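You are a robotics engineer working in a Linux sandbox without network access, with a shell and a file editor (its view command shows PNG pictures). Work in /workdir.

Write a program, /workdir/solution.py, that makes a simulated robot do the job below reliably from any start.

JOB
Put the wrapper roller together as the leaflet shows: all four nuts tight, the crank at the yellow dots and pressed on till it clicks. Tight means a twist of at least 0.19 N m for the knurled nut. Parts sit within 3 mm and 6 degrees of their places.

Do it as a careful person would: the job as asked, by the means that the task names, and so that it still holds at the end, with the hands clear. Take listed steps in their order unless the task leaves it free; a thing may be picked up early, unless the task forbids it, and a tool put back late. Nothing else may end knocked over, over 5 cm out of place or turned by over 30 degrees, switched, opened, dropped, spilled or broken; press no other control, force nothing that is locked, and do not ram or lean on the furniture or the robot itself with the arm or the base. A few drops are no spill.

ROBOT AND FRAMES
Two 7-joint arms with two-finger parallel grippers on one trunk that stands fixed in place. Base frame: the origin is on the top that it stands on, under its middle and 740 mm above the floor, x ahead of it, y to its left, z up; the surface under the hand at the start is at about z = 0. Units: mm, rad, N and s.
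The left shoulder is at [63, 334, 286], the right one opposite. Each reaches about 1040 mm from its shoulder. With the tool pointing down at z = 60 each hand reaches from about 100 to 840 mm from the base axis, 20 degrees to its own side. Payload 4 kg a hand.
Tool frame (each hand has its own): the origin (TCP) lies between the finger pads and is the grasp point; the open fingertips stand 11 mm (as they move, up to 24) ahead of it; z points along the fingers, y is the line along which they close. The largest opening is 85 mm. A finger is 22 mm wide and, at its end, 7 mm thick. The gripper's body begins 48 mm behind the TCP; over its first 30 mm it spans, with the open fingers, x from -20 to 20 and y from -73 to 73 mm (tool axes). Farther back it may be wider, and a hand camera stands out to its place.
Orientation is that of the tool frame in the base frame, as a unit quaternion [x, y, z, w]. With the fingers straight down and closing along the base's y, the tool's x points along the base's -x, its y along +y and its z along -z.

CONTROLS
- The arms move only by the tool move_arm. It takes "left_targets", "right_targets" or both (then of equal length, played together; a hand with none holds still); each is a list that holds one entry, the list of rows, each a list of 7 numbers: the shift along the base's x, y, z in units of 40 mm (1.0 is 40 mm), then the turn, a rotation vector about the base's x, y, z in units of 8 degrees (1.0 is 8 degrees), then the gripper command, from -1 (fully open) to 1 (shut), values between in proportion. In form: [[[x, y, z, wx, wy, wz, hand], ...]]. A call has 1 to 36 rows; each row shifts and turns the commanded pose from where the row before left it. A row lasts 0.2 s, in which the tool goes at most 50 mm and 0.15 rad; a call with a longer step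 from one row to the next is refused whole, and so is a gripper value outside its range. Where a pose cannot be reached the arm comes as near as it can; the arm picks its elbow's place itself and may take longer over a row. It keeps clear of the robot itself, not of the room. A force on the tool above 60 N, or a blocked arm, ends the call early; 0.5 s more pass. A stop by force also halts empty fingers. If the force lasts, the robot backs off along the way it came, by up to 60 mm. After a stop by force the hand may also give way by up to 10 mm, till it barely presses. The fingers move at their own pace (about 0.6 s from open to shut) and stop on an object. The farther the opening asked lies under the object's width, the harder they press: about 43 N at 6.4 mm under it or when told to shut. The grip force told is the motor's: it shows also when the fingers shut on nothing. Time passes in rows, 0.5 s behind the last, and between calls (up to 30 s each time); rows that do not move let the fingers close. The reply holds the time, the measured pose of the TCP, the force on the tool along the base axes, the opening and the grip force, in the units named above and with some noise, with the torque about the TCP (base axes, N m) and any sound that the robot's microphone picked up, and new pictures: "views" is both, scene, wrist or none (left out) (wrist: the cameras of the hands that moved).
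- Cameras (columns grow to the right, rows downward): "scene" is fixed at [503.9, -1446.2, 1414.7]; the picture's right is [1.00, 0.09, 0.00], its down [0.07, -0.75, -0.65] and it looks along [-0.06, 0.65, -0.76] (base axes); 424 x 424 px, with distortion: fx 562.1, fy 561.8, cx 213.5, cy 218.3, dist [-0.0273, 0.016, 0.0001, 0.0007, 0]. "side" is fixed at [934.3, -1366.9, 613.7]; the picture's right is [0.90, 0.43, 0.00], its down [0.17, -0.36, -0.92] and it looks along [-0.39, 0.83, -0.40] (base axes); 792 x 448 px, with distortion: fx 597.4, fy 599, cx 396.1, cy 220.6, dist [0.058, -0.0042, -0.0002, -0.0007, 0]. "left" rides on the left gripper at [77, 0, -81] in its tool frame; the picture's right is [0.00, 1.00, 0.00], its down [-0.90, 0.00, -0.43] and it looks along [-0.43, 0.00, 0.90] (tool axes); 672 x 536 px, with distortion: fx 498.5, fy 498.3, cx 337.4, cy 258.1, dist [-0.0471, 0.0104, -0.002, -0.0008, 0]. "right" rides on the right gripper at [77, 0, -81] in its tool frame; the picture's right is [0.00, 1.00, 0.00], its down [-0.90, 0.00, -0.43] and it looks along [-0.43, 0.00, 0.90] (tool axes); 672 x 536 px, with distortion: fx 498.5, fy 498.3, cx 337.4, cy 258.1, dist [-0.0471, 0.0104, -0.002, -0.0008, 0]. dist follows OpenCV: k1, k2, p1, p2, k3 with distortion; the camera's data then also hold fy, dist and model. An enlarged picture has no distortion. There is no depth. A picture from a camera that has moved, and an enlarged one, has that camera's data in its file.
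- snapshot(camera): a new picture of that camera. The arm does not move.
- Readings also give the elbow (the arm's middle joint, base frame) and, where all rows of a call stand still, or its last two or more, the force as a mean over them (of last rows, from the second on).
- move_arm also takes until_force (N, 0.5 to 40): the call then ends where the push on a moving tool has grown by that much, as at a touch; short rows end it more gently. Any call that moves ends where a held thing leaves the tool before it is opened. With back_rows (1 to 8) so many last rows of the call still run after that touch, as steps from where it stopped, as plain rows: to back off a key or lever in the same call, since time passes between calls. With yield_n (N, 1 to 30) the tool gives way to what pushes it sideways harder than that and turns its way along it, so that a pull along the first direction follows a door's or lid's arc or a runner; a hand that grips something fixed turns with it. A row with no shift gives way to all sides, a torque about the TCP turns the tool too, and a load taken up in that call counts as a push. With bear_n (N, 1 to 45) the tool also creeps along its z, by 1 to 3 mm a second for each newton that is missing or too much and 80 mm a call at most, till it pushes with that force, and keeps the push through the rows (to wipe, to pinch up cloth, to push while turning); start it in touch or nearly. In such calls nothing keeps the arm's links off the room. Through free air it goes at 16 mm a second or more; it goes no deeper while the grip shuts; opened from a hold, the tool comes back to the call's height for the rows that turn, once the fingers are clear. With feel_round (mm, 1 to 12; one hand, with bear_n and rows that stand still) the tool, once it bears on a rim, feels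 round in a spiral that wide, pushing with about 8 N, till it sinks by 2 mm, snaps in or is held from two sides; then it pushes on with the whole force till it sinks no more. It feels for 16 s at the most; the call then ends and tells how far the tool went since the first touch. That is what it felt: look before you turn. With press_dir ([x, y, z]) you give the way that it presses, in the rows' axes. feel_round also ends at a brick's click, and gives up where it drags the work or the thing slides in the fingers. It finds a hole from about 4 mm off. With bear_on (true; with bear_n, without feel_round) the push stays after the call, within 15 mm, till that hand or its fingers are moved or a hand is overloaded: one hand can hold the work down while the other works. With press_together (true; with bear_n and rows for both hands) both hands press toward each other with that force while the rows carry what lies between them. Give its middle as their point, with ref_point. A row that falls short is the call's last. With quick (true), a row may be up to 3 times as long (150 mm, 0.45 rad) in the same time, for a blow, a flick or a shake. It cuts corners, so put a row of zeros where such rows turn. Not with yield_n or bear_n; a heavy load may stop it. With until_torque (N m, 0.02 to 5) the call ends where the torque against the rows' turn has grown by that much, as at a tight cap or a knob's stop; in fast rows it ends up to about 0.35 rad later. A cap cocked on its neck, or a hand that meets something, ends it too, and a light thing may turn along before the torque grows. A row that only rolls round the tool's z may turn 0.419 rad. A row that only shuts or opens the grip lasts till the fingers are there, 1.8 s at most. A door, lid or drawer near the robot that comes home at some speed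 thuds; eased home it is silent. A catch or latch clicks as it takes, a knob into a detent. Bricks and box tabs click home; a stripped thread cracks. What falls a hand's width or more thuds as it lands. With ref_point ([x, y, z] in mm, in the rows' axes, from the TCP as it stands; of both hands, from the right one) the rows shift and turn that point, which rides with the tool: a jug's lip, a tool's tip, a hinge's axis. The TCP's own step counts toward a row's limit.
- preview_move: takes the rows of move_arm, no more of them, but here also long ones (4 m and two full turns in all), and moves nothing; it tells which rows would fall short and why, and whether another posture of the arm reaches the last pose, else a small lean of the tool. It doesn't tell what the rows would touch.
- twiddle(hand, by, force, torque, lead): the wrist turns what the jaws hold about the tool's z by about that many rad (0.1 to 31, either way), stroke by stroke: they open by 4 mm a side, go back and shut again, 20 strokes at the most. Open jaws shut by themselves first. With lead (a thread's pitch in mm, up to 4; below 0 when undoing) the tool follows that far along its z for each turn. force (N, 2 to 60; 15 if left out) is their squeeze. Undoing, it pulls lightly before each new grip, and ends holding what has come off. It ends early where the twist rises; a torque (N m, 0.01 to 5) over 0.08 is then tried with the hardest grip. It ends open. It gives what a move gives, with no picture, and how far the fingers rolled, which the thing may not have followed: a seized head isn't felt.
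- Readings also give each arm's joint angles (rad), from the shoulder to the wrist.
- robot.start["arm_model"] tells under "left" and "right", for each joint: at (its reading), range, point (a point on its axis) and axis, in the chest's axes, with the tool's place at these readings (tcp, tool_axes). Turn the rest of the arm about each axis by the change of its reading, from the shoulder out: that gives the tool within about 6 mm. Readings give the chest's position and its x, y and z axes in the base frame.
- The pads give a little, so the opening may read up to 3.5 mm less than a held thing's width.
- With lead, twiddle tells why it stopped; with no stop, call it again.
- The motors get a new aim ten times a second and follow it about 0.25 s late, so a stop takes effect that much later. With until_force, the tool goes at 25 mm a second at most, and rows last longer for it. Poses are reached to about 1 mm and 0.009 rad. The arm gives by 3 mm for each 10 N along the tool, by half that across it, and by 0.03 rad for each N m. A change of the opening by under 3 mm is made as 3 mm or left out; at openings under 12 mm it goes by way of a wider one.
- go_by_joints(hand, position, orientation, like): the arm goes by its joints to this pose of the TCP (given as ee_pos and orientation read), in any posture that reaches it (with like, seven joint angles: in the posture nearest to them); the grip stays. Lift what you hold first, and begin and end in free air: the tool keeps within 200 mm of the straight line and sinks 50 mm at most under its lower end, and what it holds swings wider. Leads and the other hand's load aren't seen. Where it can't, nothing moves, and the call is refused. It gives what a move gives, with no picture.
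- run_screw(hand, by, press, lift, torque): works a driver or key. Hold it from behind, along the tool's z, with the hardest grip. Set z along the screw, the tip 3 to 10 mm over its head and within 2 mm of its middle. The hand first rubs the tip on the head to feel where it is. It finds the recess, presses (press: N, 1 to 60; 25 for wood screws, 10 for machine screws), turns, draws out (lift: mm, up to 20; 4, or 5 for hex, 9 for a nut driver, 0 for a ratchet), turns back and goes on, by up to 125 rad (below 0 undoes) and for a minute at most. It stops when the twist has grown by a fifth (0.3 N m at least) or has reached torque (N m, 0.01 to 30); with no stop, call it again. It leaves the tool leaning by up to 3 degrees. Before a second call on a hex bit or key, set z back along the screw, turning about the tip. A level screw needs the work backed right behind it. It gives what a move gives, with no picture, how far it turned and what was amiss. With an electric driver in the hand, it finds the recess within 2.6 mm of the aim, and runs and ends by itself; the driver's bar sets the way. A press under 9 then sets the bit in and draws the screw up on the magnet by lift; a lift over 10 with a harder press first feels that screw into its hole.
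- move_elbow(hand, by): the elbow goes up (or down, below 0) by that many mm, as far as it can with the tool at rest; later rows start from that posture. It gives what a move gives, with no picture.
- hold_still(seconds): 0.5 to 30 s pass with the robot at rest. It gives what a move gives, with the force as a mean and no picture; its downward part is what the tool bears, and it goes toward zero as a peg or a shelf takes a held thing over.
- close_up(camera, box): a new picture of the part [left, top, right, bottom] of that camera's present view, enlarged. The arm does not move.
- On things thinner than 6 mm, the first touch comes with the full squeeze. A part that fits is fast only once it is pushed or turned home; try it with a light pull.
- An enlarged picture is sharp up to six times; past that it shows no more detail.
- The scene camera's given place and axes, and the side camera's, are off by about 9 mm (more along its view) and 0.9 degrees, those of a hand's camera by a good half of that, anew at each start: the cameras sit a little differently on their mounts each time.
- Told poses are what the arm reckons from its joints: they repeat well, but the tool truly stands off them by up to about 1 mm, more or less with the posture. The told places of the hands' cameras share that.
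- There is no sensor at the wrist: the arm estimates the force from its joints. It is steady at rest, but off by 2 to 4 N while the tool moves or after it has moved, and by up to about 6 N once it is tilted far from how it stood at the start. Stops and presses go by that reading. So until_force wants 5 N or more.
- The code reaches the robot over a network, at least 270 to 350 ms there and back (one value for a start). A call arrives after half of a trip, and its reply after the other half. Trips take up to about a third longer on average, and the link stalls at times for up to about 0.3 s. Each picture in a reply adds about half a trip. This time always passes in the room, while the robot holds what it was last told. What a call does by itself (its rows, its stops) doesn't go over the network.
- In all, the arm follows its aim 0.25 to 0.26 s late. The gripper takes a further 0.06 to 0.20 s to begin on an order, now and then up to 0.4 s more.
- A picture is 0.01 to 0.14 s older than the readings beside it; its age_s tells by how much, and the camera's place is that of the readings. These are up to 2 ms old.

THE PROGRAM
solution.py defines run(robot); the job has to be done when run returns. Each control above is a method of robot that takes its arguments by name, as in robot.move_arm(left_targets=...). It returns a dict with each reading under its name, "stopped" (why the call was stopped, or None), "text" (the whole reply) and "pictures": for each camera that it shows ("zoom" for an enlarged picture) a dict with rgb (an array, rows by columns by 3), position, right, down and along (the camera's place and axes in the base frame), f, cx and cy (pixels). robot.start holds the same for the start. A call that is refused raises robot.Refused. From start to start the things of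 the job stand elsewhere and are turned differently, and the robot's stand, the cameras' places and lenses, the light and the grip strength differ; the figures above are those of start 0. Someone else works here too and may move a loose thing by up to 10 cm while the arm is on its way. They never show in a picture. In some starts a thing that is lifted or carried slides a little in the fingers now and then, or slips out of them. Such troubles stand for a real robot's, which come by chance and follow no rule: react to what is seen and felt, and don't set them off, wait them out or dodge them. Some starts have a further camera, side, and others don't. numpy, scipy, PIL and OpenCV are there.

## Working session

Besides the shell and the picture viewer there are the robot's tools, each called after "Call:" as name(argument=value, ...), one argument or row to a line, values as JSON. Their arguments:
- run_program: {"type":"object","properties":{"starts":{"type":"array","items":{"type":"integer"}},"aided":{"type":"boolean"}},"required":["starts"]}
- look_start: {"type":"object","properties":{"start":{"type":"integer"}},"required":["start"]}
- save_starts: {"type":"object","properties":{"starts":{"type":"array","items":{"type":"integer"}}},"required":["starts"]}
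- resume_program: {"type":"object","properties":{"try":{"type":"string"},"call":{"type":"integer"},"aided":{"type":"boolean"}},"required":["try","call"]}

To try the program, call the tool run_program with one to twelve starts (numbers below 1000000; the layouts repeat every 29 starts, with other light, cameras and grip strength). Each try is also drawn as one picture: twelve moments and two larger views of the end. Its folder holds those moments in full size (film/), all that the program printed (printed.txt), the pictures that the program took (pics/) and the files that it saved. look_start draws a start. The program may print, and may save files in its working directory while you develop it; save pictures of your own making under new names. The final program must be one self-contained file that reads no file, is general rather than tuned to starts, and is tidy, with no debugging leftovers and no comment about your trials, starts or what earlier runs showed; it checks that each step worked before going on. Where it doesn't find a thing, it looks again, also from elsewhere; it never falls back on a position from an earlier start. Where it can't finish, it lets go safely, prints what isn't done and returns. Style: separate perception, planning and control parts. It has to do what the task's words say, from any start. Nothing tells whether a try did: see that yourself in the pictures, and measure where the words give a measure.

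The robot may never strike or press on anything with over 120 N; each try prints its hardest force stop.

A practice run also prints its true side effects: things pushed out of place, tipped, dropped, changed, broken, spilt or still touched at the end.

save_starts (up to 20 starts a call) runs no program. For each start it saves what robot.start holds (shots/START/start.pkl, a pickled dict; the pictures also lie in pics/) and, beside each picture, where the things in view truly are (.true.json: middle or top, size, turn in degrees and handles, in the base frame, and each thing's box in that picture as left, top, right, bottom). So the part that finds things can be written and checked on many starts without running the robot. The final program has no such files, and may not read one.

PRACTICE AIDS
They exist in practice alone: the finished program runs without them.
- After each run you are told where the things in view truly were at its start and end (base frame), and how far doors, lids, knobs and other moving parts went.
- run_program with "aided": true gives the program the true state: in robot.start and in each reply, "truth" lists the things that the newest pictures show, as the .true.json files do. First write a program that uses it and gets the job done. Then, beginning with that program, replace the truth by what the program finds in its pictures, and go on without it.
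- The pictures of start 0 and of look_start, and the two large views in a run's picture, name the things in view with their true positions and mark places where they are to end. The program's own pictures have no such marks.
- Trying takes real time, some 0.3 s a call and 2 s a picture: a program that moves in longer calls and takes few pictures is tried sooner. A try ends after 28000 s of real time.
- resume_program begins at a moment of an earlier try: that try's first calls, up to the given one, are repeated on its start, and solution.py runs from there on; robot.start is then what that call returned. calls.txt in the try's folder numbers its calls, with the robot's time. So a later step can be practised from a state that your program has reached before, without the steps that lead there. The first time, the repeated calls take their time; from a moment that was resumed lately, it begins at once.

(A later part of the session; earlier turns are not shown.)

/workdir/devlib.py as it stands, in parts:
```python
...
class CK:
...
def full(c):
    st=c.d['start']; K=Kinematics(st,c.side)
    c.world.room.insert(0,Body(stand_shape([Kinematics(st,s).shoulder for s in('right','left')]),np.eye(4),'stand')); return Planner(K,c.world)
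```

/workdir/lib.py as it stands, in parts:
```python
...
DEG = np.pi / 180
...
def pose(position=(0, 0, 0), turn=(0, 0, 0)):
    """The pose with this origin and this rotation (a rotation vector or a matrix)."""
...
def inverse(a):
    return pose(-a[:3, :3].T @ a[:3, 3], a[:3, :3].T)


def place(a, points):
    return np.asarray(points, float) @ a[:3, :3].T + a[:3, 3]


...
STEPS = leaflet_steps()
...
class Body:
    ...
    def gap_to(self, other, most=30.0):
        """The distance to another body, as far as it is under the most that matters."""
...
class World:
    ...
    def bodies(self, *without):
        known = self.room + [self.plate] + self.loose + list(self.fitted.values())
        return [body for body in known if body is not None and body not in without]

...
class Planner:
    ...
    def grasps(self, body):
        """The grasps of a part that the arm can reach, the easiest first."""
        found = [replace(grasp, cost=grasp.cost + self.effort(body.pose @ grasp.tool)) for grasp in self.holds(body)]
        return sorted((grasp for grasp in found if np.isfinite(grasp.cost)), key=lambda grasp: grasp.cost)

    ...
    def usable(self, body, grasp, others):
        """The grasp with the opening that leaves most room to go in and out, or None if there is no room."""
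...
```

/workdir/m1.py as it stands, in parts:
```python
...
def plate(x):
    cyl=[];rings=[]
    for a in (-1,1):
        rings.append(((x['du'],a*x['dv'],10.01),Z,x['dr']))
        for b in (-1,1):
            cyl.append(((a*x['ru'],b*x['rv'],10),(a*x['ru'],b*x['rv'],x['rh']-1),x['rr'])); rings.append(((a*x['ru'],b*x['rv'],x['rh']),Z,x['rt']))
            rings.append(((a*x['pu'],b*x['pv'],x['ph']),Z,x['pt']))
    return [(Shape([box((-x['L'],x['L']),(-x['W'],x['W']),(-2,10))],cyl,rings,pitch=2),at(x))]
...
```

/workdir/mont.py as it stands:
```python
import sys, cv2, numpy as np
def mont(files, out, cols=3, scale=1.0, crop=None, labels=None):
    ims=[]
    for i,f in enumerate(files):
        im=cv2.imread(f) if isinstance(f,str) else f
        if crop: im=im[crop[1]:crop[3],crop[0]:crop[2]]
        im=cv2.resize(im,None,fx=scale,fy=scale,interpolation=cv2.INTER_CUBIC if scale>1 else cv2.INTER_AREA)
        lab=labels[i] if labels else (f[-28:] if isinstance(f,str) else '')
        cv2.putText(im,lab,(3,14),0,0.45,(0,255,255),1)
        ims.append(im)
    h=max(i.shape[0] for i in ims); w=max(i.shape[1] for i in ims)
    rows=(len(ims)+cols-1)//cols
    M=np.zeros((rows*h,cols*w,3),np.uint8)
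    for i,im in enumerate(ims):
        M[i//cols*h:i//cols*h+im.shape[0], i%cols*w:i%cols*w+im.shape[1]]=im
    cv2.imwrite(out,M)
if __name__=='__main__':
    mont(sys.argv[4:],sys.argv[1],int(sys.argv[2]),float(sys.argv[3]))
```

```bash
cd /workdir; for r in runs/029_start* runs/030_start{0,2,4,5,8,9,11,28}; do echo "$r: slips $(grep -c 'slipped' $r/log.txt) moved $(grep -c 'not where' $r/log.txt) rival $(grep -c rival $r/log.txt) other $(grep -E 'LOST|SETBACK' $r/log.txt | grep -v -E 'slipped|not where' | sort | uniq -c | tr -s ' ' | tr '\n' ';' | cut -c1-200)"; done; grep -h -B3 "left the tool" runs/030_start{0,2,4,5,8,9,11,28}/trace.txt | cut -c1-70,110-200 | head -70; cat runs/030_start5/printed.txt | head; grep -h "crank hangs\|bear\|draw" runs/030_start{2,4,8,11}/log.txt | head -70
```

```text
runs/029_start1: slips 0 moved 0 rival 2 other  7 SETBACK there is no way to a free spot;
runs/029_start11: slips 2 moved 0 rival 4 other  7 SETBACK the plain frame does not go in; 1 SETBACK the right arm did not get there (None);
runs/029_start21: slips 0 moved 1 rival 3 other 
runs/029_start25: slips 0 moved 0 rival 6 other  1 LOST the fingers missed the bar; 1 SETBACK the block lies otherwise than thought;
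runs/029_start3: slips 0 moved 0 rival 5 other 
runs/029_start7: slips 0 moved 0 rival 9 other 
runs/030_start0: slips 1 moved 0 rival 0 other  14 SETBACK no frame can be gripped;
runs/030_start2: slips 0 moved 0 rival 1 other  1 LOST the fingers missed the crank;
runs/030_start4: slips 0 moved 0 rival 0 other 
runs/030_start5: slips 1 moved 0 rival 4 other  15 LOST the plain front nut did not get tight; 1 SETBACK the arm does not reach the bar; 4 SETBACK there is no way to a free spot;
runs/030_start8: slips 1 moved 0 rival 0 other  1 LOST the fingers missed the block;
runs/030_start9: slips 3 moved 0 rival 2 other  14 SETBACK no ramp can be gripped; 1 SETBACK there is no way to a free spot;
runs/030_start11: slips 1 moved 0 rival 0 other 
runs/030_start28: slips 0 moved 0 rival 0 other  1 SETBACK the upper dotted block can't be brought to its place as it is held; 13 SETBACK there is no way to a free spot; 1 SETBACK there is no way to the block;
93 move_arm 168.2 [225.1, -254.5, 83.6] [0.384, 0.321, -0.056, 2.487, 0, 1.6] None
94 move_arm 169.4 [224.9, -254.6, 89.0] [0.367, 0.297, -0.063, 2.485, .3, -1.3] None
95 move_arm 171.3 [235.0, -250.1, 154.1] [0.351, 0.113, -0.075, 2.349,0.9, -2.5] None
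97 move_arm 174.1 [428.9, -292.9, 231.5] [0.169, 0.332, 0.009, 1.724, , 0.2] stopped in row 9 (right hand): the held thing left the tool;
--
495 move_arm 800.4 [525.6, -454.5, 26.3] [-2.876, -1.004, -2.154, 1.70 -0.7, -1.4] None
496 move_arm 801.7 [525.6, -454.4, 26.2] [-2.876, -1.004, -2.154, 1.70, -0.6, -1.5] None
497 move_arm 803.0 [525.4, -454.6, 32.8] [-2.873, -0.993, -2.145, 1.70, 0.1, -2.1] None
498 move_arm 804.5 [525.1, -454.2, 80.6] [-2.841, -0.92, -2.08, 1.676,.7, -1.6] stopped in row 4 (right hand): the held thing left the tool;
--
659 move_arm 1824.3 [732.7, -305.1, 26.4] [0.159, 1.157, 0.354, 0.833,-1.1, 1.7] None
660 move_arm 1826.3 [732.8, -304.9, 27.2] [0.159, 1.157, 0.354, 0.833, -0.7, 0.7] None
661 move_arm 1827.9 [733.9, -306.0, 35.8] [0.152, 1.145, 0.351, 0.827,, -1.0, 0.3] None
662 move_arm 1829.6 [733.2, -304.8, 85.7] [0.152, 1.087, 0.356, 0.789,0.6, 0.1] stopped in row 4 (right hand): the held thing left the tool;
--
444 move_arm 747.0 [313.6, -54.3, 27.1] [0.949, 0.635, 0.176, 2.105, -3, 0.9] None
445 move_arm 748.2 [311.5, -53.9, 32.1] [0.977, 0.625, 0.197, 2.1, -0.9, -0.1] None
446 move_arm 750.0 [311.8, -54.0, 98.3] [1.033, 0.471, 0.269, 2.051, -1.0, 0.0] None
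448 move_arm 753.3 [306.5, -123.2, 173.8] [0.836, 0.213, 0.166, 2.107,0.1, 0.5] stopped in row 10 (right hand): the held thing left the tool
--
703 move_arm 1844.4 [553.5, -309.1, 52.8] [0.3, 0.885, 0.19, 1.421, 0. 4.6] None
704 move_arm 1845.6 [553.7, -310.0, 58.8] [0.304, 0.876, 0.194, 1.419,0.4, 1.2] None
705 move_arm 1847.7 [565.2, -290.8, 120.5] [0.325, 0.817, 0.187, 1.304 -1.4, -1.2] None
707 move_arm 1850.4 [462.9, -308.2, 212.3] [0.288, 0.457, 0.304, 1.616 -0.5, 2.1] stopped in row 8 (right hand): the held thing left the tool;
--
745 move_arm 1930.3 [65.9, -204.2, 53.3] [1.216, 0.62, 0.178, 2.445, -5, 2.5] None
746 move_arm 1931.5 [66.6, -204.1, 58.5] [1.215, 0.599, 0.185, 2.447, -1.0, 0.4] None
747 move_arm 1933.3 [91.1, -181.2, 115.2] [1.234, 0.44, 0.25, 2.311, -.2, 0.4] None
749 move_arm 1935.4 [136.0, -72.9, 204.1] [1.234, 0.391, 0.34, 1.915, -1.0, 2.9] stopped in row 6 (right hand): the held thing left the tool;
--
59 move_arm 118.3 [392.5, -488.1, 81.4] [-0.332, 0.492, 0.157, 2.091, -0.7, -0.2] None
60 move_arm 119.5 [392.0, -487.9, 86.6] [-0.326, 0.482, 0.164, 2.08, -6, -3.5] None
61 move_arm 121.4 [391.0, -487.9, 152.0] [-0.304, 0.346, 0.187, 2.004, 0.0, -4.3] None
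63 move_arm 123.2 [391.7, -460.5, 229.1] [-0.229, 0.201, 0.175, 1.902,, 0.6] stopped in row 3 (right hand): the held thing left the tool;
FAILED Setback(Lost('the plain front nut did not get tight'))
  bear 8 -3.04 7.78
  bear 11 -3.26 11.67
  bear 14 -3.54 12.94
  bear 17 -4.74 15.77
  bear 20 -5.59 19.87
  draw -5.38 17.04
  draw -5.17 13.86
  draw -5.09 10.68
  draw -5.02 8.63
  draw -4.95 5.94
  draw -4.88 2.62
  draw -4.74 0.14
  draw -2.62 -2.33
  draw -1.63 -2.83
  draw -0.36 -3.61
  crank hangs 11.95 [ 0.55 -0.33 -0.02]
  crank hangs 9.53 [ 0.38 -0.54  0.28]
  crank hangs -0.7 [0.27 0.19 0.21]
   feel stopped in row 2 (right hand): it sank and bears again, or is held from two sides; the commanded pose is now the measured one
  bear 8 -4.35 10.04
  bear 11 -4.28 10.25
  bear 14 -4.99 13.72
  bear 17 -6.19 15.13
  draw -5.77 12.16
  draw -5.77 9.9
  draw -5.63 8.27
  draw -5.48 4.59
  draw -5.48 3.11
  draw -5.48 -0.36
  draw -4.35 -1.35
  draw -3.01 -2.12
  draw -0.89 -1.84
  crank hangs 13.07 [-0.11  0.3  -0.07]
  crank hangs -2.06 [-0.31  1.44  0.21]
  bear 8 -3.34 6.86
  bear 11 -3.55 10.47
  bear 14 -3.91 13.51
  bear 17 -4.61 16.12
  bear 20 -5.53 19.02
  draw -5.32 16.76
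  draw -5.32 13.22
  draw -5.18 12.66
  draw -5.04 11.39
  draw -4.97 7.92
  draw -4.97 5.94
  draw -4.97 2.76
  draw -4.54 1.56
  draw -3.98 0.14
  draw -1.08 -0.85
  crank hangs 12.26 [-0.57 -0.48  0.08]
  crank hangs -1.31 [-0.95  0.07  0.12]
  bear 8 -3.53 8.13
  bear 11 -3.81 10.39
  bear 14 -4.52 13.44
  bear 17 -5.16 15.42
  bear 20 -6.78 17.75
  draw -6.29 15.49
  draw -6.36 14.07
  draw -6.29 11.67
  draw -6.07 10.68
  draw -5.93 8.91
  draw -5.44 5.87
  draw -5.3 3.46
  draw -5.23 0.07
  draw -5.01 -2.48
  draw -2.75 -2.83
  draw -1.2 -3.04
  crank hangs -1.62 [ 0.01 -0.01 -0.04]
```

```bash
cd /workdir; cat > tr.py <<'E'
import sys,re,numpy as np
def trace(r):
    out=[]
    for l in open(f'/workdir/runs/{r}/trace.txt'):
        m=re.match(r'(\d+) (\w+) ([\d.]+) (\[.*?\]) (\[.*?\]) ([\d.-]+) ([\d.-]+) (\[.*?\]) (.*)',l)
        if m: out.append((int(m[1]),m[2],float(m[3]),np.array(eval(m[4])),np.array(eval(m[5])),float(m[6]),m[9]))
    return out
if __name__=='__main__':
    np.set_printoptions(precision=2,suppress=True,linewidth=170)
    for r in sys.argv[1:]:
        T=trace(r); print('==',r); bad=False
        for a,b in zip(T,T[1:]):
            nb=abs(b[4][2])>1.3 or abs(b[4][4])>1.8
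            if nb!=bad: print(b[0],b[1],'BAD' if nb else 'ok',a[3],a[4],'->',b[3],b[4])
            bad=nb
E
python3 tr.py 030_start{0,2,4,5,8,9,11,1001,1002,1003,1004} | cut -c1-200
```

```text
== 030_start0
== 030_start2
37 move_arm BAD [ 483.7 -255.6  334.5] [ 0.29  0.5  -0.1   1.18  0.29  1.77 -2.47] -> [185.5 -82.3 327.8] [-0.1   0.35 -1.37  1.7   0.13  1.54  0.79]
42 move_arm ok [  96.5 -106.   325.1] [-0.06  0.68 -1.88  1.85  0.26  1.55  1.58] -> [ 581.2 -392.8  325. ] [-0.3   0.51 -0.49  1.2   0.4   1.44 -0.5 ]
473 twiddle BAD [ 318.5 -303.6  146. ] [ 0.42  0.15  0.38  2.33 -0.1   0.67 -1.81] -> [ 318.6 -304.7  143.1] [ 1.15  0.95  1.91  2.35 -0.9   1.36 -3.06]
482 move_arm ok [ 318.3 -303.8  178.5] [ 1.4   0.29  1.59  2.29 -0.38  0.89 -1.6 ] -> [207.2 -27.5  90.4] [ 1.34  0.43  0.29  2.18 -0.22  0.56  1.08]
509 twiddle BAD [ 396.2 -467.5  146.5] [ 0.22  0.42  0.82  2.05 -0.42  0.84  1.62] -> [ 395.8 -467.   143.7] [ 0.52  0.83  1.53  2.05 -0.91  1.24 -3.06]
511 twiddle ok [ 396.  -466.8  141.8] [ 0.52  0.83  1.53  2.06 -0.92  1.23 -3.06] -> [ 396.  -467.2  141.7] [ 0.2   0.43  0.81  2.05 -0.45  0.84 -1.09]
598 move_arm BAD [ 180.9 -211.5  103.9] [ 1.83  0.65  0.45  2.31  0.25  0.9  -2.68] -> [ 269.5 -649.4   84.2] [ 0.67 -1.55  1.57  2.32  1.41  0.78  0.21]
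741 go_by_joints ok [ 453.9 -521.3  379.1] [ 2.01 -0.72  1.72  1.13  0.6   1.92 -0.85] -> [ 406.5 -435.9  969.3] [-0.29 -0.3   0.    0.89  0.01  0.91 -0.86]
== 030_start4
459 twiddle BAD [ 276.4 -204.7  146.9] [ 0.96  0.13  0.49  2.36 -0.1   0.67  0.39] -> [ 275.9 -205.   143.6] [ 1.58  1.01  1.99  2.38 -0.9   1.42 -3.06]
468 move_arm ok [ 276.  -203.6  179. ] [ 1.81  0.57  1.82  2.3  -0.61  1.09 -1.73] -> [ 476.2 -472.9   91.7] [ 0.24  0.72  0.89  1.86 -0.7   0.91 -0.19]
494 twiddle BAD [ 318.1 -162.8  145.9] [ 1.48  0.42  1.2   2.21 -0.54  0.84 -1.25] -> [ 317.7 -162.3  142.7] [ 1.61  0.79  1.66  2.23 -0.88  1.18 -3.06]
496 twiddle ok [ 317.7 -162.2  140.4] [ 1.6   0.81  1.65  2.22 -0.89  1.18 -3.06] -> [ 318.1 -162.7  138.4] [ 1.32  0.36  0.95  2.22 -0.42  0.76 -1.55]
519 move_arm BAD [ 485.2 -546.6   98.2] [ 0.05  0.77  0.86  1.72 -0.69  0.98 -0.11] -> [ 395.4 -325.4  169. ] [ 0.96  0.5   1.33  2.09 -0.59  1.   -1.16]
529 move_arm ok [ 394.8 -326.9  160.7] [ 0.95  0.52  1.31  2.11 -0.6   0.97 -1.15] -> [ 395.3 -326.1  154.6] [ 0.94  0.53  1.29  2.12 -0.62  0.95 -1.13]
537 twiddle BAD [ 394.9 -326.3  146.8] [ 0.9   0.53  1.26  2.13 -0.64  0.94 -1.1 ] -> [ 395.8 -324.9  144.7] [ 0.99  0.83  1.61  2.15 -0.91  1.22 -3.05]
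539 twiddle ok [ 395.9 -325.1  142.3] [ 1.    0.84  1.61  2.14 -0.91  1.22 -3.06] -> [ 395.8 -325.1  141.2] [ 0.69  0.39  0.89  2.14 -0.43  0.79 -1.19]
576 twiddle BAD [ 438.9 -283.1  147. ] [ 0.5   0.4   0.51  1.98 -0.26  0.82  0.42] -> [ 438.3 -282.7  144.2] [ 0.98  0.69  1.31  2.01 -0.78  1.07 -3.06]
578 twiddle ok [ 438.4 -282.5  141.7] [ 0.98  0.7   1.32  2.   -0.79  1.07 -3.06] -> [ 438.3 -282.4  140.8] [ 0.74  0.48  0.85  2.   -0.47  0.86 -1.93]
== 030_start5
42 move_arm BAD [277.6  84.1 326.5] [ 0.46  0.77 -1.17  1.09  0.42  1.75  1.38] -> [177.8 121.1 326.2] [ 0.65  0.87 -1.3   1.05  0.46  1.8   1.76]
430 move_arm ok [ 320.2 -160.2  169.7] [-1.65 -0.59 -1.75  2.05 -0.61  1.11  0.98] -> [  51.7 -184.4   83. ] [-0.25 -1.56 -1.25  2.36 -0.82  1.54 -1.11]
435 move_arm BAD [  58.7 -189.4   66.6] [-0.26 -1.59 -1.29  2.4  -0.88  1.51 -1.08] -> [  78.4 -204.1   28.3] [-0.3  -1.68 -1.38  2.48 -1.02  1.46 -0.99]
440 move_arm ok [  78.  -204.    34.5] [-0.3  -1.66 -1.37  2.48 -1.    1.46 -0.99] -> [  50.  -183.5   89.8] [-0.25 -1.55 -1.23  2.35 -0.81  1.54 -1.1 ]
442 move_arm BAD [  50.  -183.5   89.8] [-0.25 -1.55 -1.23  2.35 -0.81  1.54 -1.1 ] -> [ 361.1 -528.4   67.2] [-2.65 -0.8  -2.18  2.31 -0.53  0.16 -0.8 ]
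546 twiddle ok [ 276.  -205.3  145.7] [-2.15 -0.17 -2.52  2.33 -0.15  0.68  2.11] -> [ 275.9 -203.8  148.8] [-1.64 -1.09 -1.13  2.32 -0.94  1.52 -2.13]
547 twiddle BAD [ 275.9 -203.8  148.8] [-1.64 -1.09 -1.13  2.32 -0.94  1.52 -2.13] -> [ 274.8 -204.6  153.5] [-1.5  -0.5  -1.56  2.31 -0.64  0.93 -0.43]
552 move_arm ok [ 274.5 -205.8  193.9] [-1.35 -0.47 -1.38  2.24 -0.54  1.06 -0.52] -> [ 294.4 -222.3  260. ] [-1.1  -0.53 -1.11  2.11 -0.4   1.17 -0.55]
826 twiddle BAD [ 275.5 -205.3  146.6] [ 0.7   0.13  0.19  2.35 -0.03  0.67  1.36] -> [ 276.  -205.2  149.2] [ 1.7   0.65  1.75  2.36 -0.74  1.06 -3.06]
913 move_arm ok [ 272.9 -203.4  201.5] [ 2.08  0.29  1.84  2.27 -0.31  0.97  0.39] -> [ 276.  -206.5  167.8] [ 1.63  0.12  1.29  2.34 -0.22  0.78  1.65]
927 twiddle BAD [ 275.2 -205.5  146.2] [ 1.56  0.24  1.24  2.37 -0.35  0.73  1.78] -> [ 275.7 -204.9  149.2] [ 1.7   0.63  1.74  2.37 -0.74  1.04 -3.06]
952 move_arm ok [ 275.  -204.7  182.2] [ 1.93  0.16  1.58  2.31 -0.2   0.85  0.33] -> [ 275.9 -205.5  137.1] [ 1.56  0.29  1.26  2.39 -0.43  0.7   0.57]
958 move_arm BAD [ 275.7 -205.   143. ] [ 1.61  0.28  1.3   2.38 -0.39  0.72  0.52] -> [ 275.6 -205.5  201.9] [ 2.19  0.15  1.85  2.26 -0.17  0.93  0.31]
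979 move_arm ok [ 276.  -205.7  153.6] [ 2.52 -0.81  1.38  2.36  0.88  1.17 -0.55] -> [ 275.5 -205.7  193.8] [ 2.44 -0.77  1.24  2.28  0.76  1.27 -0.47]
996 move_arm BAD [ 294.5 -221.   259.3] [ 1.63 -0.19  0.86  2.15  0.35  1.13 -1.62] -> [ 277.  -205.5  202.4] [ 2.23 -0.38  1.4   2.25  0.45  1.01 -0.17]
1034 move_arm ok [ 275.  -205.   189.1] [ 2.39 -0.66  1.31  2.29  0.7   1.15 -0.34] -> [ 272.4 -181.4  259.7] [ 2.37 -0.89  0.98  2.15  0.67  1.41  0.14]
1048 move_arm BAD [ 295.2 -221.2  259.4] [ 1.62 -0.19  0.85  2.15  0.35  1.13 -1.63] -> [ 276.1 -206.   201.9] [ 2.22 -0.4   1.38  2.26  0.47  1.01 -0.18]
1134 move_arm ok [ 276.2 -203.8  149. ] [ 2.52 -0.76  1.42  2.37  0.87  1.11 -0.51] -> [ 275.4 -204.1  189.1] [ 2.44 -0.73  1.28  2.29  0.75  1.22 -0.43]
1151 move_arm BAD [ 294.  -221.   259.7] [ 1.59 -0.18  0.82  2.15  0.34  1.12 -1.63] -> [ 276.1 -205.9  202. ] [ 2.15 -0.29  1.42  2.26  0.35  0.95 -0.26]
== 030_start8
29 move_arm BAD [ 502.7 -239.7  304. ] [-0.27  0.62 -0.85  1.23  0.36  1.64 -0.52] -> [ 337.2 -262.   269.7] [-1.84  0.48 -2.15  2.25  0.27  0.78  0.35]
37 move_arm ok [ 341.5 -172.1  270. ] [-0.58  0.36 -1.41  1.87  0.38  1.24  0.87] -> [ 477.9 -112.2  336. ] [ 0.54  0.61 -0.23  1.01  0.37  1.84 -2.45]
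45 move_arm BAD [ 636.  -506.9  326.4] [-0.17  0.75 -0.18  0.77  0.5   1.67 -1.66] -> [252.9  87.2 326.5] [ 0.45  0.85 -1.38  1.13  0.55  1.78  1.22]
50 move_arm ok [159.   99.9 326.6] [ 0.58  0.93 -1.54  1.17  0.57  1.81  1.59] -> [ 352.9 -380.2  326.8] [-0.41  0.15 -0.43  1.68  0.18  1.54 -1.14]
509 twiddle BAD [ 318.4 -161.8  146.8] [ 0.69  0.25  0.14  2.18 -0.06  0.72 -1.82] -> [ 318.2 -162.2  144.6] [ 1.6   0.8   1.66  2.22 -0.88  1.19 -3.06]
511 twiddle ok [ 318.4 -162.2  140.4] [ 1.6   0.81  1.66  2.23 -0.9   1.19 -3.05] -> [ 318.9 -162.9  138.9] [ 1.18  0.3   0.73  2.22 -0.28  0.7  -0.83]
548 twiddle BAD [ 396.1 -326.1  146.9] [ 0.57  0.35  0.73  2.12 -0.34  0.79  0.64] -> [ 396.2 -325.2  143.5] [ 0.99  0.83  1.61  2.14 -0.91  1.22 -3.06]
550 twiddle ok [ 396.2 -324.2  142.2] [ 1.    0.86  1.63  2.14 -0.92  1.24 -3.06] -> [ 396.1 -324.6  141.8] [ 0.85  0.5   1.15  2.13 -0.58  0.88 -1.81]
584 twiddle BAD [ 438.7 -282.7  147.4] [ 0.52  0.41  0.53  1.98 -0.27  0.82  0.95] -> [ 437.9 -282.1  145. ] [ 0.97  0.68  1.3   2.   -0.78  1.07 -3.06]
586 twiddle ok [ 438.3 -282.   143.4] [ 0.98  0.7   1.32  2.   -0.79  1.08 -3.06] -> [ 438.4 -282.5  142.4] [ 0.62  0.43  0.66  2.   -0.35  0.81 -1.35]
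== 030_start9
50 move_arm BAD [ -44.7 -239.   323.9] [ 0.4  -0.65 -0.32  2.22 -0.43  1.85  2.46] -> [ 602.4 -179.7  323.2] [-2.17 -0.98 -1.44  1.13 -0.93  1.65 -0.32]
107 move_arm ok [ 256.7 -132.7  152.4] [-1.33 -0.65 -1.56  2.23 -0.76  1.07  0.81] -> [ 363.  -358.4  222.6] [-2.3  -1.02 -1.1   2.02 -0.87  1.69 -0.99]
131 move_arm BAD [ 362.8 -358.8  195.7] [-2.32 -1.06 -1.15  2.08 -0.92  1.66 -0.96] -> [ 363.1 -358.6  115.8] [-2.37 -1.17 -1.31  2.21 -1.1   1.54 -0.88]
138 move_arm ok [ 363.1 -358.3   95.1] [-2.38 -1.2  -1.36  2.23 -1.15  1.51 -0.86] -> [ 363.1 -358.9  135. ] [-2.35 -1.13 -1.28  2.18 -1.04  1.55 -0.91]
143 move_arm BAD [ 363.  -359.   134.8] [-2.35 -1.13 -1.28  2.18 -1.04  1.55 -0.91] -> [ 318.2 -519.6  104. ] [-2.9  -1.09 -1.45  2.18 -1.11  1.4  -0.72]
192 go_by_joints ok [ 281.7 -236.3  247.8] [-2.29 -0.2  -2.14  2.01 -0.36  1.38  2.73] -> [ 505.4 -599.4  239.5] [-0.22  0.59  0.57  1.34 -0.31  1.31 -1.95]
333 move_arm BAD [  -8.8 -132.    92.3] [ 3.    0.64  0.28  2.42  0.65  0.74 -2.87] -> [170.6  36.   71.4] [ 2.95 -1.42  1.75  2.43  1.79  0.56 -0.24]
351 move_arm ok [168.9  39.6  69.1] [ 2.97 -1.61  1.57  2.43  1.74  0.84 -0.21] -> [169.   38.9 241.4] [ 2.94 -1.28  1.11  2.26  1.11  0.95 -0.09]
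649 twiddle BAD [ 360.3 -360.6  146.4] [-0.32  0.25 -0.26  2.19  0.1   0.71  0.79] -> [ 360.1 -359.7  143.8] [ 0.92  0.78  1.66  2.24 -0.88  1.18 -3.06]
651 twiddle ok [ 360.8 -361.4  141.2] [ 0.89  1.01  1.84  2.24 -0.98  1.42 -3.06] -> [ 360.5 -359.7  139.1] [ 0.79  0.42  1.19  2.25 -0.57  0.81 -1.06]
653 move_arm BAD [ 360.5 -359.7  139.1] [ 0.79  0.42  1.19  2.25 -0.57  0.81 -1.06] -> [ 360.1 -360.4  179.4] [ 0.94  0.33  1.32  2.18 -0.43  0.91 -1.2 ]
658 move_arm ok [ 360.1 -360.5  179.2] [ 0.93  0.33  1.32  2.18 -0.43  0.91 -1.2 ] -> [ 172.8 -115.1   92.7] [ 1.42  0.39  0.47  2.31 -0.29  0.68  0.2 ]
686 twiddle BAD [ 403.  -318.5  146.1] [ 0.74  0.41  0.94  2.11 -0.45  0.83  0.21] -> [ 403.4 -318.   143.9] [ 1.    0.88  1.63  2.11 -0.93  1.26 -3.06]
688 twiddle ok [ 403.3 -318.   140.3] [ 0.99  0.87  1.6   2.11 -0.93  1.26 -3.06] -> [ 402.7 -318.   138.7] [ 0.91  0.6   1.28  2.11 -0.71  0.98 -2.25]
690 move_arm BAD [ 402.7 -318.   138.6] [ 0.91  0.6   1.28  2.11 -0.71  0.98 -2.25] -> [ 403.2 -318.1  178.9] [ 0.99  0.54  1.37  2.05 -0.61  1.08 -2.34]
695 move_arm ok [ 403.1 -318.1  178.6] [ 0.98  0.54  1.37  2.05 -0.61  1.08 -2.34] -> [ 566.3 -288.5  113.9] [0.33 0.83 0.2  1.3  0.12 1.26 0.78]
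== 030_start11
2 move_arm BAD [ 399.8 -439.   326. ] [ 0.83  0.38  1.58  1.7  -0.38  1.46 -2.34] -> [ 399.7 -439.1  326. ] [ 0.83  0.38  1.58  1.7  -0.38  1.46 -2.34]
13 move_arm ok [ 373.  -294.2  268.1] [ 1.23  0.54  1.31  1.76 -0.13  1.43 -1.97] -> [ 357.6 -474.   298.5] [ 0.25  0.23  1.06  1.76 -0.34  1.44 -0.67]
515 twiddle BAD [ 317.6 -233.3  142.1] [ 0.66  0.19  0.34  2.29 -0.09  0.66 -2.79] -> [ 317.8 -233.4  141.5] [ 1.39  0.43  1.36  2.31 -0.58  0.83 -1.87]
522 move_arm ok [ 317.6 -233.7  181.3] [ 1.57  0.36  1.54  2.24 -0.44  0.94 -2.  ] -> [175.4  85.8 170.5] [ 1.44  0.44  0.2   1.77 -0.1   0.94  0.65]
553 twiddle BAD [ 395.2 -394.9  146.4] [ 0.31  0.34  0.65  2.11 -0.29  0.78  1.31] -> [ 397.  -396.5  144.3] [ 0.77  0.82  1.58  2.12 -0.9   1.21 -3.06]
555 twiddle ok [ 395.9 -395.4  142.6] [ 0.78  0.84  1.59  2.12 -0.9   1.22 -3.06] -> [ 395.8 -395.9  141.4] [ 0.56  0.45  1.01  2.11 -0.51  0.84 -1.59]
== 030_start1001
41 move_arm BAD [ 613.7 -667.7  324.3] [-0.44  0.82 -0.2   0.65  0.53  1.62 -1.4 ] -> [187.4 -98.  324.3] [-0.22  0.67 -1.8   1.76  0.36  1.58  1.19]
51 move_arm ok [  95.1 -529.3  324.4] [-2.71  0.38 -2.21  2.04  0.56  1.64 -2.42] -> [ 664.6 -563.   270.7] [-0.79  0.99 -1.12  0.78  0.68  1.54 -2.35]
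55 move_arm BAD [ 664.6 -563.1  270.6] [-0.79  0.99 -1.12  0.78  0.68  1.54 -2.35] -> [395.9 -30.7 316.2] [-0.01  1.   -1.64  1.18  0.69  1.85  1.09]
60 move_arm ok [328.2  -3.8 321.8] [ 0.11  0.99 -1.67  1.23  0.65  1.87  1.59] -> [ 473.9 -555.4  322.8] [-0.67  0.6  -0.52  1.08  0.37  1.76 -1.03]
244 move_arm BAD [ 285.9 -650.4  324.2] [ 0.84 -0.56  1.15  1.96  0.83  1.22 -0.94] -> [ 603.8 -586.2  324. ] [ 2.22 -0.72  1.96  1.25  1.01  1.44 -1.22]
339 move_arm ok [  73.8 -460.5   92.4] [ 0.17 -1.68  1.41  2.35  0.8   1.5   1.22] -> [  74.  -460.1  258.2] [ 0.17 -1.35  1.04  2.18  0.32  1.58  1.18]
342 move_arm BAD [  74.  -460.1  258.2] [ 0.17 -1.35  1.04  2.18  0.32  1.58  1.18] -> [257.5 -20.6  72.2] [ 2.72 -1.18  1.97  2.28  0.78  0.36  0.94]
360 go_by_joints ok [249.7  -7.3 244.8] [ 2.58 -0.95  1.45  2.14  0.41  0.73  0.85] -> [232.9  23.4 329.7] [ 1.02  0.14  0.03  1.65 -0.17  1.27  1.15]
610 twiddle BAD [ 319.2 -304.1  145.9] [ 0.28  0.15  0.21  2.32 -0.05  0.68 -1.86] -> [ 317.9 -303.4  143.7] [ 1.16  0.93  1.91  2.36 -0.9   1.34 -3.05]
612 twiddle ok [ 318.  -304.4  141.6] [ 1.17  0.93  1.9   2.37 -0.91  1.32 -3.06] -> [ 318.3 -303.7  141.7] [ 1.03  0.27  1.16  2.35 -0.41  0.72 -1.18]
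646 twiddle BAD [ 396.4 -465.   145.6] [ 0.26  0.44  0.88  2.05 -0.46  0.85  0.62] -> [ 396.  -466.9  143.1] [ 0.54  0.83  1.53  2.06 -0.91  1.22 -3.05]
648 twiddle ok [ 395.5 -466.3  141.1] [ 0.55  0.83  1.53  2.07 -0.91  1.2  -3.06] -> [ 395.8 -466.7  140.6] [ 0.46  0.61  1.25  2.06 -0.71  0.98 -2.34]
650 move_arm BAD [ 395.8 -466.7  140.6] [ 0.46  0.61  1.25  2.06 -0.71  0.98 -2.34] -> [ 395.7 -466.8  181. ] [ 0.53  0.55  1.33  2.   -0.62  1.07 -2.42]
655 move_arm ok [ 395.7 -466.7  180.9] [ 0.53  0.55  1.33  2.   -0.62  1.07 -2.42] -> [ 189.2 -283.    83.2] [ 0.64  0.54  0.27  2.33 -0.07  0.84  0.22]
== 030_start1002
526 twiddle BAD [ 275.8 -204.7  146. ] [ 0.78  0.13  0.29  2.35 -0.06  0.67  0.85] -> [ 275.8 -205.   142.3] [ 1.57  1.01  1.98  2.38 -0.91  1.42 -3.06]
535 move_arm ok [ 274.9 -205.3  178.4] [ 1.93  0.23  1.65  2.32 -0.3   0.85 -1.22] -> [ 491.4 -483.7   90.1] [-0.07  0.64  0.42  1.78 -0.35  0.8   2.37]
563 twiddle BAD [ 317.6 -162.5  146.2] [ 1.07  0.27  0.61  2.2  -0.23  0.73  0.48] -> [ 317.8 -162.6  143.4] [ 1.61  0.79  1.66  2.23 -0.88  1.18 -3.06]
572 move_arm ok [ 317.9 -162.2  179.3] [ 1.68  0.56  1.58  2.16 -0.64  1.08 -1.98] -> [ 367.1 -570.9   90.5] [-0.07  0.63  0.87  2.02 -0.68  0.8  -0.1 ]
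601 twiddle BAD [ 395.8 -326.9  146.5] [ 0.86  0.5   1.19  2.12 -0.59  0.92 -1.16] -> [ 395.8 -325.4  144.4] [ 0.98  0.83  1.61  2.13 -0.91  1.23 -3.05]
603 twiddle ok [ 395.9 -325.5  142. ] [ 0.98  0.81  1.58  2.15 -0.91  1.2  -3.06] -> [ 396.  -325.1  140.4] [ 0.59  0.36  0.75  2.14 -0.37  0.77 -0.91]
== 030_start1003
148 move_arm BAD [296.1 -28.5 174.9] [ 0.1   0.7  -1.28  1.89  0.75  1.15 -0.71] -> [293.2 -29.6 324.6] [-0.52  0.5  -1.91  1.93  0.68  1.09 -0.54]
158 move_arm ok [250.4  97.4 324.1] [ 0.2   0.43 -1.4   1.71  0.68  1.08 -0.71] -> [ 361.3 -407.4  103.2] [-0.95  0.56 -0.95  2.21  0.7   0.73 -1.  ]
169 move_arm BAD [ 362.6 -408.   109.5] [-0.96  0.55 -0.97  2.2   0.68  0.74 -0.99] -> [ 260.9 -147.5  180.3] [-0.37  0.46 -1.45  2.2   0.56  0.96 -0.63]
183 move_arm ok [ 262.6 -148.2  145.3] [-0.25  0.51 -1.32  2.26  0.68  0.86 -0.73] -> [ 262.8 -148.4  120.7] [-0.16  0.54 -1.21  2.3   0.76  0.79 -0.8 ]
193 move_arm BAD [ 262.4 -147.5  115. ] [-0.13  0.54 -1.17  2.31  0.76  0.76 -0.8 ] -> [ 281.7 -165.9  177.8] [-0.57  1.21 -1.87  2.1   0.82  1.38  0.86]
199 move_arm ok [ 281.7 -166.   177.8] [-0.57  1.21 -1.87  2.1   0.82  1.38  0.87] -> [225.8 -28.6 104. ] [ 0.34  0.66 -1.03  2.11  0.78  0.83 -0.94]
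211 move_arm BAD [227.8 -29.  110.3] [ 0.33  0.65 -1.05  2.1   0.77  0.84 -0.93] -> [ 380.8 -268.9  181.6] [-0.74  0.6  -1.36  2.04  0.68  1.08 -0.16]
215 move_arm ok [ 383.2 -268.5  181.4] [-0.75  0.59 -1.36  2.04  0.68  1.07 -0.16] -> [ 383.1 -268.7  144.5] [-0.68  0.64 -1.26  2.1   0.76  0.97 -0.22]
231 move_arm BAD [ 383.5 -268.   115. ] [-0.61  0.67 -1.17  2.15  0.84  0.89 -0.28] -> [ 394.8 -292.2  177.7] [-0.95  1.17 -1.72  1.88  0.8   1.42  1.17]
242 move_arm ok [ 424. -118.   88.] [-0.21  1.07 -1.35  1.87  1.13  1.24  0.75] -> [ 423.9 -117.3   43.6] [-0.19  1.14 -1.28  1.9   1.23  1.18  0.7 ]
247 move_arm BAD [ 424.5 -117.5   49.3] [-0.19  1.13 -1.29  1.9   1.21  1.18  0.7 ] -> [ 424.1 -117.6  108.8] [-0.22  1.04 -1.38  1.85  1.09  1.27  0.78]
271 move_arm ok [ 321.6 -208.7  116.3] [-0.51  0.94 -1.56  2.25  1.05  1.17  0.72] -> [ 569.6 -448.9  104.6] [-0.67  0.87 -0.81  1.5   0.68  1.06 -0.83]
285 move_arm BAD [ 568.7 -448.2  110.6] [-0.67  0.86 -0.81  1.49  0.67  1.08 -0.83] -> [ 260.5 -148.1  180.8] [-0.38  0.46 -1.46  2.2   0.56  0.96 -0.62]
289 move_arm ok [ 263.1 -147.3  180.7] [-0.36  0.47 -1.44  2.19  0.56  0.98 -0.62] -> [ 263.  -147.8  145.5] [-0.24  0.51 -1.3   2.25  0.66  0.87 -0.7 ]
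298 move_arm BAD [ 263.1 -147.6  108.7] [-0.12  0.56 -1.15  2.31  0.79  0.76 -0.82] -> [ 262.9 -148.   148.5] [-0.25  0.5  -1.31  2.25  0.64  0.87 -0.69]
303 move_arm ok [ 262.9 -148.   148.5] [-0.25  0.5  -1.31  2.25  0.64  0.87 -0.69] -> [121.2 -14.6 102. ] [ 0.41  0.62 -0.88  2.18  0.2   0.58 -1.67]
343 move_arm BAD [ 409.1 -413.1  205.3] [-1.06  0.56 -0.8   1.75 -0.01  1.19 -1.09] -> [476.7 -72.8 108.3] [-0.09  1.08 -1.31  1.61  1.07  1.32  0.88]
347 move_arm ok [476.9 -73.2 108.8] [-0.09  1.08 -1.31  1.61  1.07  1.32  0.88] -> [477.5 -71.9  88.2] [-0.08  1.1  -1.28  1.63  1.1   1.29  0.86]
355 move_arm BAD [477.7 -72.2  49.5] [-0.07  1.16 -1.23  1.65  1.16  1.23  0.83] -> [477.8 -72.3 109. ] [-0.09  1.08 -1.31  1.61  1.07  1.32  0.89]
375 move_arm ok [ 321.4 -208.7  149.6] [-0.55  0.85 -1.62  2.21  0.94  1.2   0.8 ] -> [ 299.8 -379.7   91.8] [-0.94  0.52 -0.82  2.29  0.43  0.68 -1.  ]
434 move_arm BAD [ 416.6 -233.6  169.2] [-0.25  0.83 -1.12  1.65  0.7   1.53 -0.25] -> [ 427.9 -426.7   90.5] [-1.05  1.1  -1.46  2.    1.17  1.29  0.84]
463 twiddle ok [ 241.9 -169.8  147. ] [-0.35  0.41 -1.35  2.33  0.58  0.8  -0.64] -> [ 240.5 -169.9  144.8] [ 0.55  0.13 -0.18  2.35  0.04  0.67 -2.6 ]
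540 twiddle BAD [ 282.8 -126.5  145.9] [ 0.26  0.29 -0.58  2.18  0.24  0.73  1.35] -> [ 282.8 -127.6  144.7] [ 1.71  0.46  1.31  2.24 -0.61  0.86 -3.06]
542 twiddle ok [ 282.5 -127.3  142.8] [ 1.75  0.98  1.83  2.25 -0.96  1.38 -3.06] -> [ 282.2 -127.5  142.9] [ 1.47  0.31  0.92  2.24 -0.37  0.74 -0.62]
== 030_start1004
25 move_arm BAD [ 500.6 -387.8  303.2] [-0.53  0.56 -0.74  1.27  0.34  1.62 -0.18] -> [ 335.2 -408.3  268.8] [-2.21  0.36 -1.78  2.12 -0.06  0.94  1.26]
33 move_arm ok [ 340.7 -318.5  270. ] [-1.38  0.13 -1.51  1.98  0.14  1.16  1.63] -> [ 481.7 -255.6  334.2] [ 0.19  0.51 -0.28  1.19  0.35  1.78 -2.54]
41 move_arm BAD [ 449.8 -756.1  323.8] [-0.72  0.62 -0.18  1.03  0.48  1.49 -1.56] -> [ 339.3 -123.   324. ] [-0.3   0.59 -1.44  1.55  0.41  1.61  0.83]
46 move_arm ok [159.8 -85.5 323.5] [ 0.01  0.85 -1.86  1.72  0.42  1.69  1.55] -> [ 751.6 -527.7  323.3] [-0.35  0.85 -0.52  0.64  0.62  1.4  -0.65]
125 move_arm BAD [ 481.4 -625.9  110.2] [-0.82  0.72 -0.34  1.54  0.28  0.94 -1.61] -> [ 297.7 -325.4  181.6] [-1.25  0.33 -1.5   2.27  0.42  0.9   0.26]
132 move_arm ok [ 297.  -325.7  145.9] [-1.06  0.36 -1.31  2.36  0.52  0.75  0.15] -> [ 298.  -325.6  146. ] [-1.03  0.36 -1.29  2.35  0.52  0.76  0.14]
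140 move_arm BAD [ 297.2 -324.7  146.2] [-1.04  0.36 -1.29  2.35  0.52  0.76  0.14] -> [ 297.2 -325.2  175.2] [-1.22  0.31 -1.46  2.29  0.42  0.86  0.26]
156 move_arm ok [ 308.9 -346.4  259.8] [-2.19  0.17 -2.37  2.15  0.32  1.07 -1.38] -> [ 547.6 -701.9  104.7] [-1.    1.05 -0.86  1.1   0.76  1.29 -1.81]
168 move_arm BAD [ 547.2 -700.2  110.3] [-1.    1.05 -0.87  1.09  0.76  1.3  -1.78] -> [ 418.1 -445.8  181.4] [-1.17  0.98 -1.63  1.89  0.98  1.44  0.09]
190 move_arm ok [ 413.3 -420.8  258.6] [-1.15  1.13 -1.96  1.72  0.9   1.75  0.97] -> [ 429.8 -466.9  258.8] [-1.18  0.43 -1.27  1.82  0.62  1.17 -1.33]
206 move_arm BAD [ 457.8 -294.   108. ] [-0.58  0.76 -1.04  1.93  0.81  0.95 -1.62] -> [ 357.9 -385.2  171.6] [-1.16  0.54 -1.35  2.13  0.64  1.   -1.33]
216 move_arm ok [ 357.5 -384.2  171.7] [-1.16  0.53 -1.36  2.14  0.65  0.98 -1.34] -> [ 357.3 -384.3  103.1] [-0.98  0.62 -1.12  2.24  0.85  0.79 -1.51]
217 move_arm BAD [ 357.3 -384.3  103.1] [-0.98  0.62 -1.12  2.24  0.85  0.79 -1.51] -> [ 357.4 -384.5  174.4] [-1.17  0.52 -1.36  2.13  0.64  0.98 -1.33]
228 move_arm ok [ 373.9 -367.3  259.6] [-1.25  0.97 -2.01  1.98  0.83  1.5   0.14] -> [ 342.8 -403.8  259. ] [-0.95  0.21 -0.97  1.9   0.29  1.27 -2.57]
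233 move_arm BAD [ 342.8 -403.7  258.9] [-0.95  0.21 -0.97  1.9   0.29  1.27 -2.57] -> [ 129.2 -207.7   96.7] [ 0.33  1.16 -1.46  2.29  0.78  1.42 -1.16]
286 move_arm ok [289.3 -56.7  73.9] [-0.07  1.57 -1.68  1.7   0.98  1.62  1.46] -> [261.5 -57.2 103.7] [ 0.12  0.81 -1.26  2.12  0.97  1.   -0.36]
300 move_arm BAD [260.7 -57.2  98.1] [ 0.13  0.81 -1.25  2.13  0.98  0.98 -0.38] -> [260.5 -57.2 175.3] [ 0.02  0.7  -1.43  2.02  0.78  1.15 -0.22]
311 move_arm ok [236.4 -56.8 260. ] [ 0.03  1.06 -1.96  1.82  0.81  1.69  1.11] -> [283.9 -66.  260.1] [ 0.19  0.23 -0.99  1.89  0.41  1.15 -1.69]
```

```bash
cd /workdir
ls runs/030_start{1002,1004,28,9,1003}/ck_e* | tr '\n' ' '; cat > q1.py <<'E'
from devlib import *
import glob,time
for r,kind in (('030_start0','frame'),('030_start1002','nut'),('030_start1004','block')):
    f=sorted(glob.glob(f'runs/{r}/ck_e*.pkl'),key=lambda f:int(f.split('ck_e')[1][:-4]))[-1]
    c=CK(f[5:]); P=full(c); w=c.world
    step=next(s for s in STEPS if s.name not in w.fitted)
    for b in w.loose:
        if b.kind==kind:
            t=time.time(); G=P.grasps(b); U=[g for g in (P.usable(b,g,w.bodies(b)) for g in G) if g]
            print(r,step.name,'plate xy',place(inverse(w.plate.pose),b.centre),'up',b.pose[2,:3],len(G),len(U),[round(np.arccos(-(b.pose@g.tool)[2,2])/DEG) for g in U][:30],round(time.time()-t,1))
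            print('  near',[(o.kind,round(o.gap_to(b,60))) for o in w.bodies(b) if o.gap_to(b,60)<60])
E
export OMP_NUM_THREADS=1 OPENBLAS_NUM_THREADS=1; timeout 300 python3 q1.py
```

```text
runs/030_start1002/ck_e227.pkl runs/030_start1002/ck_e341.pkl runs/030_start1002/ck_e392.pkl runs/030_start1002/ck_e628.pkl runs/030_start1002/ck_e642.pkl runs/030_start1003/ck_e145.pkl runs/030_start1003/ck_e326.pkl runs/030_start1003/ck_e486.pkl runs/030_start1003/ck_e563.pkl runs/030_start1003/ck_e96.pkl runs/030_start1004/ck_e139.pkl runs/030_start1004/ck_e178.pkl runs/030_start1004/ck_e216.pkl runs/030_start1004/ck_e299.pkl runs/030_start1004/ck_e327.pkl runs/030_start1004/ck_e337.pkl runs/030_start28/ck_e303.pkl runs/030_start28/ck_e341.pkl runs/030_start9/ck_e330.pkl runs/030_start9/ck_e449.pkl runs/030_start9/ck_e708.pkl runs/030_start9/ck_e750.pkl runs/030_start9/ck_e788.pkl 030_start0 dotted frame plate xy [ 34.43 -21.01  29.97] up [0.99 0.16 0.  ] 40 8 [14, 14, 22, 22, 22, 22, 33, 33] 2.2
  near [('plate', 0)]
030_start1002 dotted back nut plate xy [-8.15 46.62 17.53] up [ 0.09 -0.    1.  ] 105 0 [] 8.7
  near [('cradle', 55), ('plate', -1), ('frame', 55), ('block', 51), ('drive roller', 34)]
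030_start1004 upper dotted block plate xy [-270.43  188.52   13.15] up [-1.  0.  0.] 20 14 [0, 0, 10, 10, 10, 10, 20, 20, 20, 20, 32, 32, 32, 45] 0.3
  near [('leaflet', 49)]
```

```bash
cd /workdir; grep -v '^survey' runs/030_start28/log.txt | awk '/STEP upper dotted block/{p=1} p' | grep -v "preview\|CHECKPOINT" | cut -c1-150 | head -24; python3 - <<'E'
from tr import *
np.set_printoptions(precision=2,suppress=True,linewidth=170)
for t in trace('030_start28'):
    if t[0]>=296 and t[0] in (296,298,300,303,304,305,306,307,308,310,312,322,330,334,336,338,340,341): print(t[0],t[1],t[3],t[4],t[5])
E
```

```text
STEP upper dotted block call 287
  RELAY block left [-105.87 -110.54   16.5 ]
USE left
   repose False
SETBACK there is no way to the block
  RELAY block left [-105.87 -110.54   16.5 ]
  pick block [  81.   -243.78   16.5 ] off [ 1.09 -1.3  -0.  ] 0.57 support 0.79 lean 32
  gap 32.9 33.9 [ 1.1 -0.3 -1. ]
  load [-1.26  0.76  0.95] [-0.02 -1.41  0.15] 0.88 32.9
USE right
  pick block [-107.76 -111.18   16.5 ] off [-1.89 -0.64 -0.  ] -0.45 support 0.78 lean 0
  gap 26.0 34.9 [ 1.7 -0.6  0.4]
SETBACK the upper dotted block can't be brought to its place as it is held
SETBACK there is no way to a free spot
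SETBACK there is no way to a free spot
SETBACK there is no way to a free spot
SETBACK there is no way to a free spot
SETBACK there is no way to a free spot
SETBACK there is no way to a free spot
SETBACK there is no way to a free spot
SETBACK there is no way to a free spot
SETBACK there is no way to a free spot
SETBACK there is no way to a free spot
SETBACK there is no way to a free spot
304 move_arm [217.8 -70.8 469.7] [ 1.18  0.32 -0.03  0.95  0.01  1.87 -0.01] 42.4
306 move_arm [  63.5 -205.8   96.3] [ 2.04  0.63  0.44  2.04  0.8   0.06 -1.37] 42.4
307 hold_still [  63.6 -205.9   95.9] [ 2.05  0.63  0.45  2.04  0.8   0.06 -1.37] 42.4
310 move_arm [  66.6 -216.7   78.6] [ 1.65  0.66 -0.1   2.    1.59  0.35 -2.06] 42.4
312 move_arm [  76.  -237.8   41.2] [ 1.62  0.77 -0.11  1.95  1.77  0.35 -2.22] 42.4
322 move_arm [ -98.9 -111.5   40.8] [ 0.86  1.29 -1.25  1.85  0.94  0.72  0.77] 32.9
336 move_arm [-107.2 -112.6   85.2] [ 1.84  0.4  -0.48  2.36  0.42  0.46  2.04] 46.4
338 move_arm [-107.7 -111.8   39.1] [ 2.    0.53 -0.3   2.4   0.58  0.27  1.89] 46.4
340 move_arm [-106.2 -112.3   46. ] [ 1.97  0.51 -0.33  2.4   0.57  0.3   1.9 ] 26.0
341 move_arm [-106.8 -111.5  111.5] [ 1.76  0.33 -0.57  2.32  0.34  0.56  2.12] 26.0
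```

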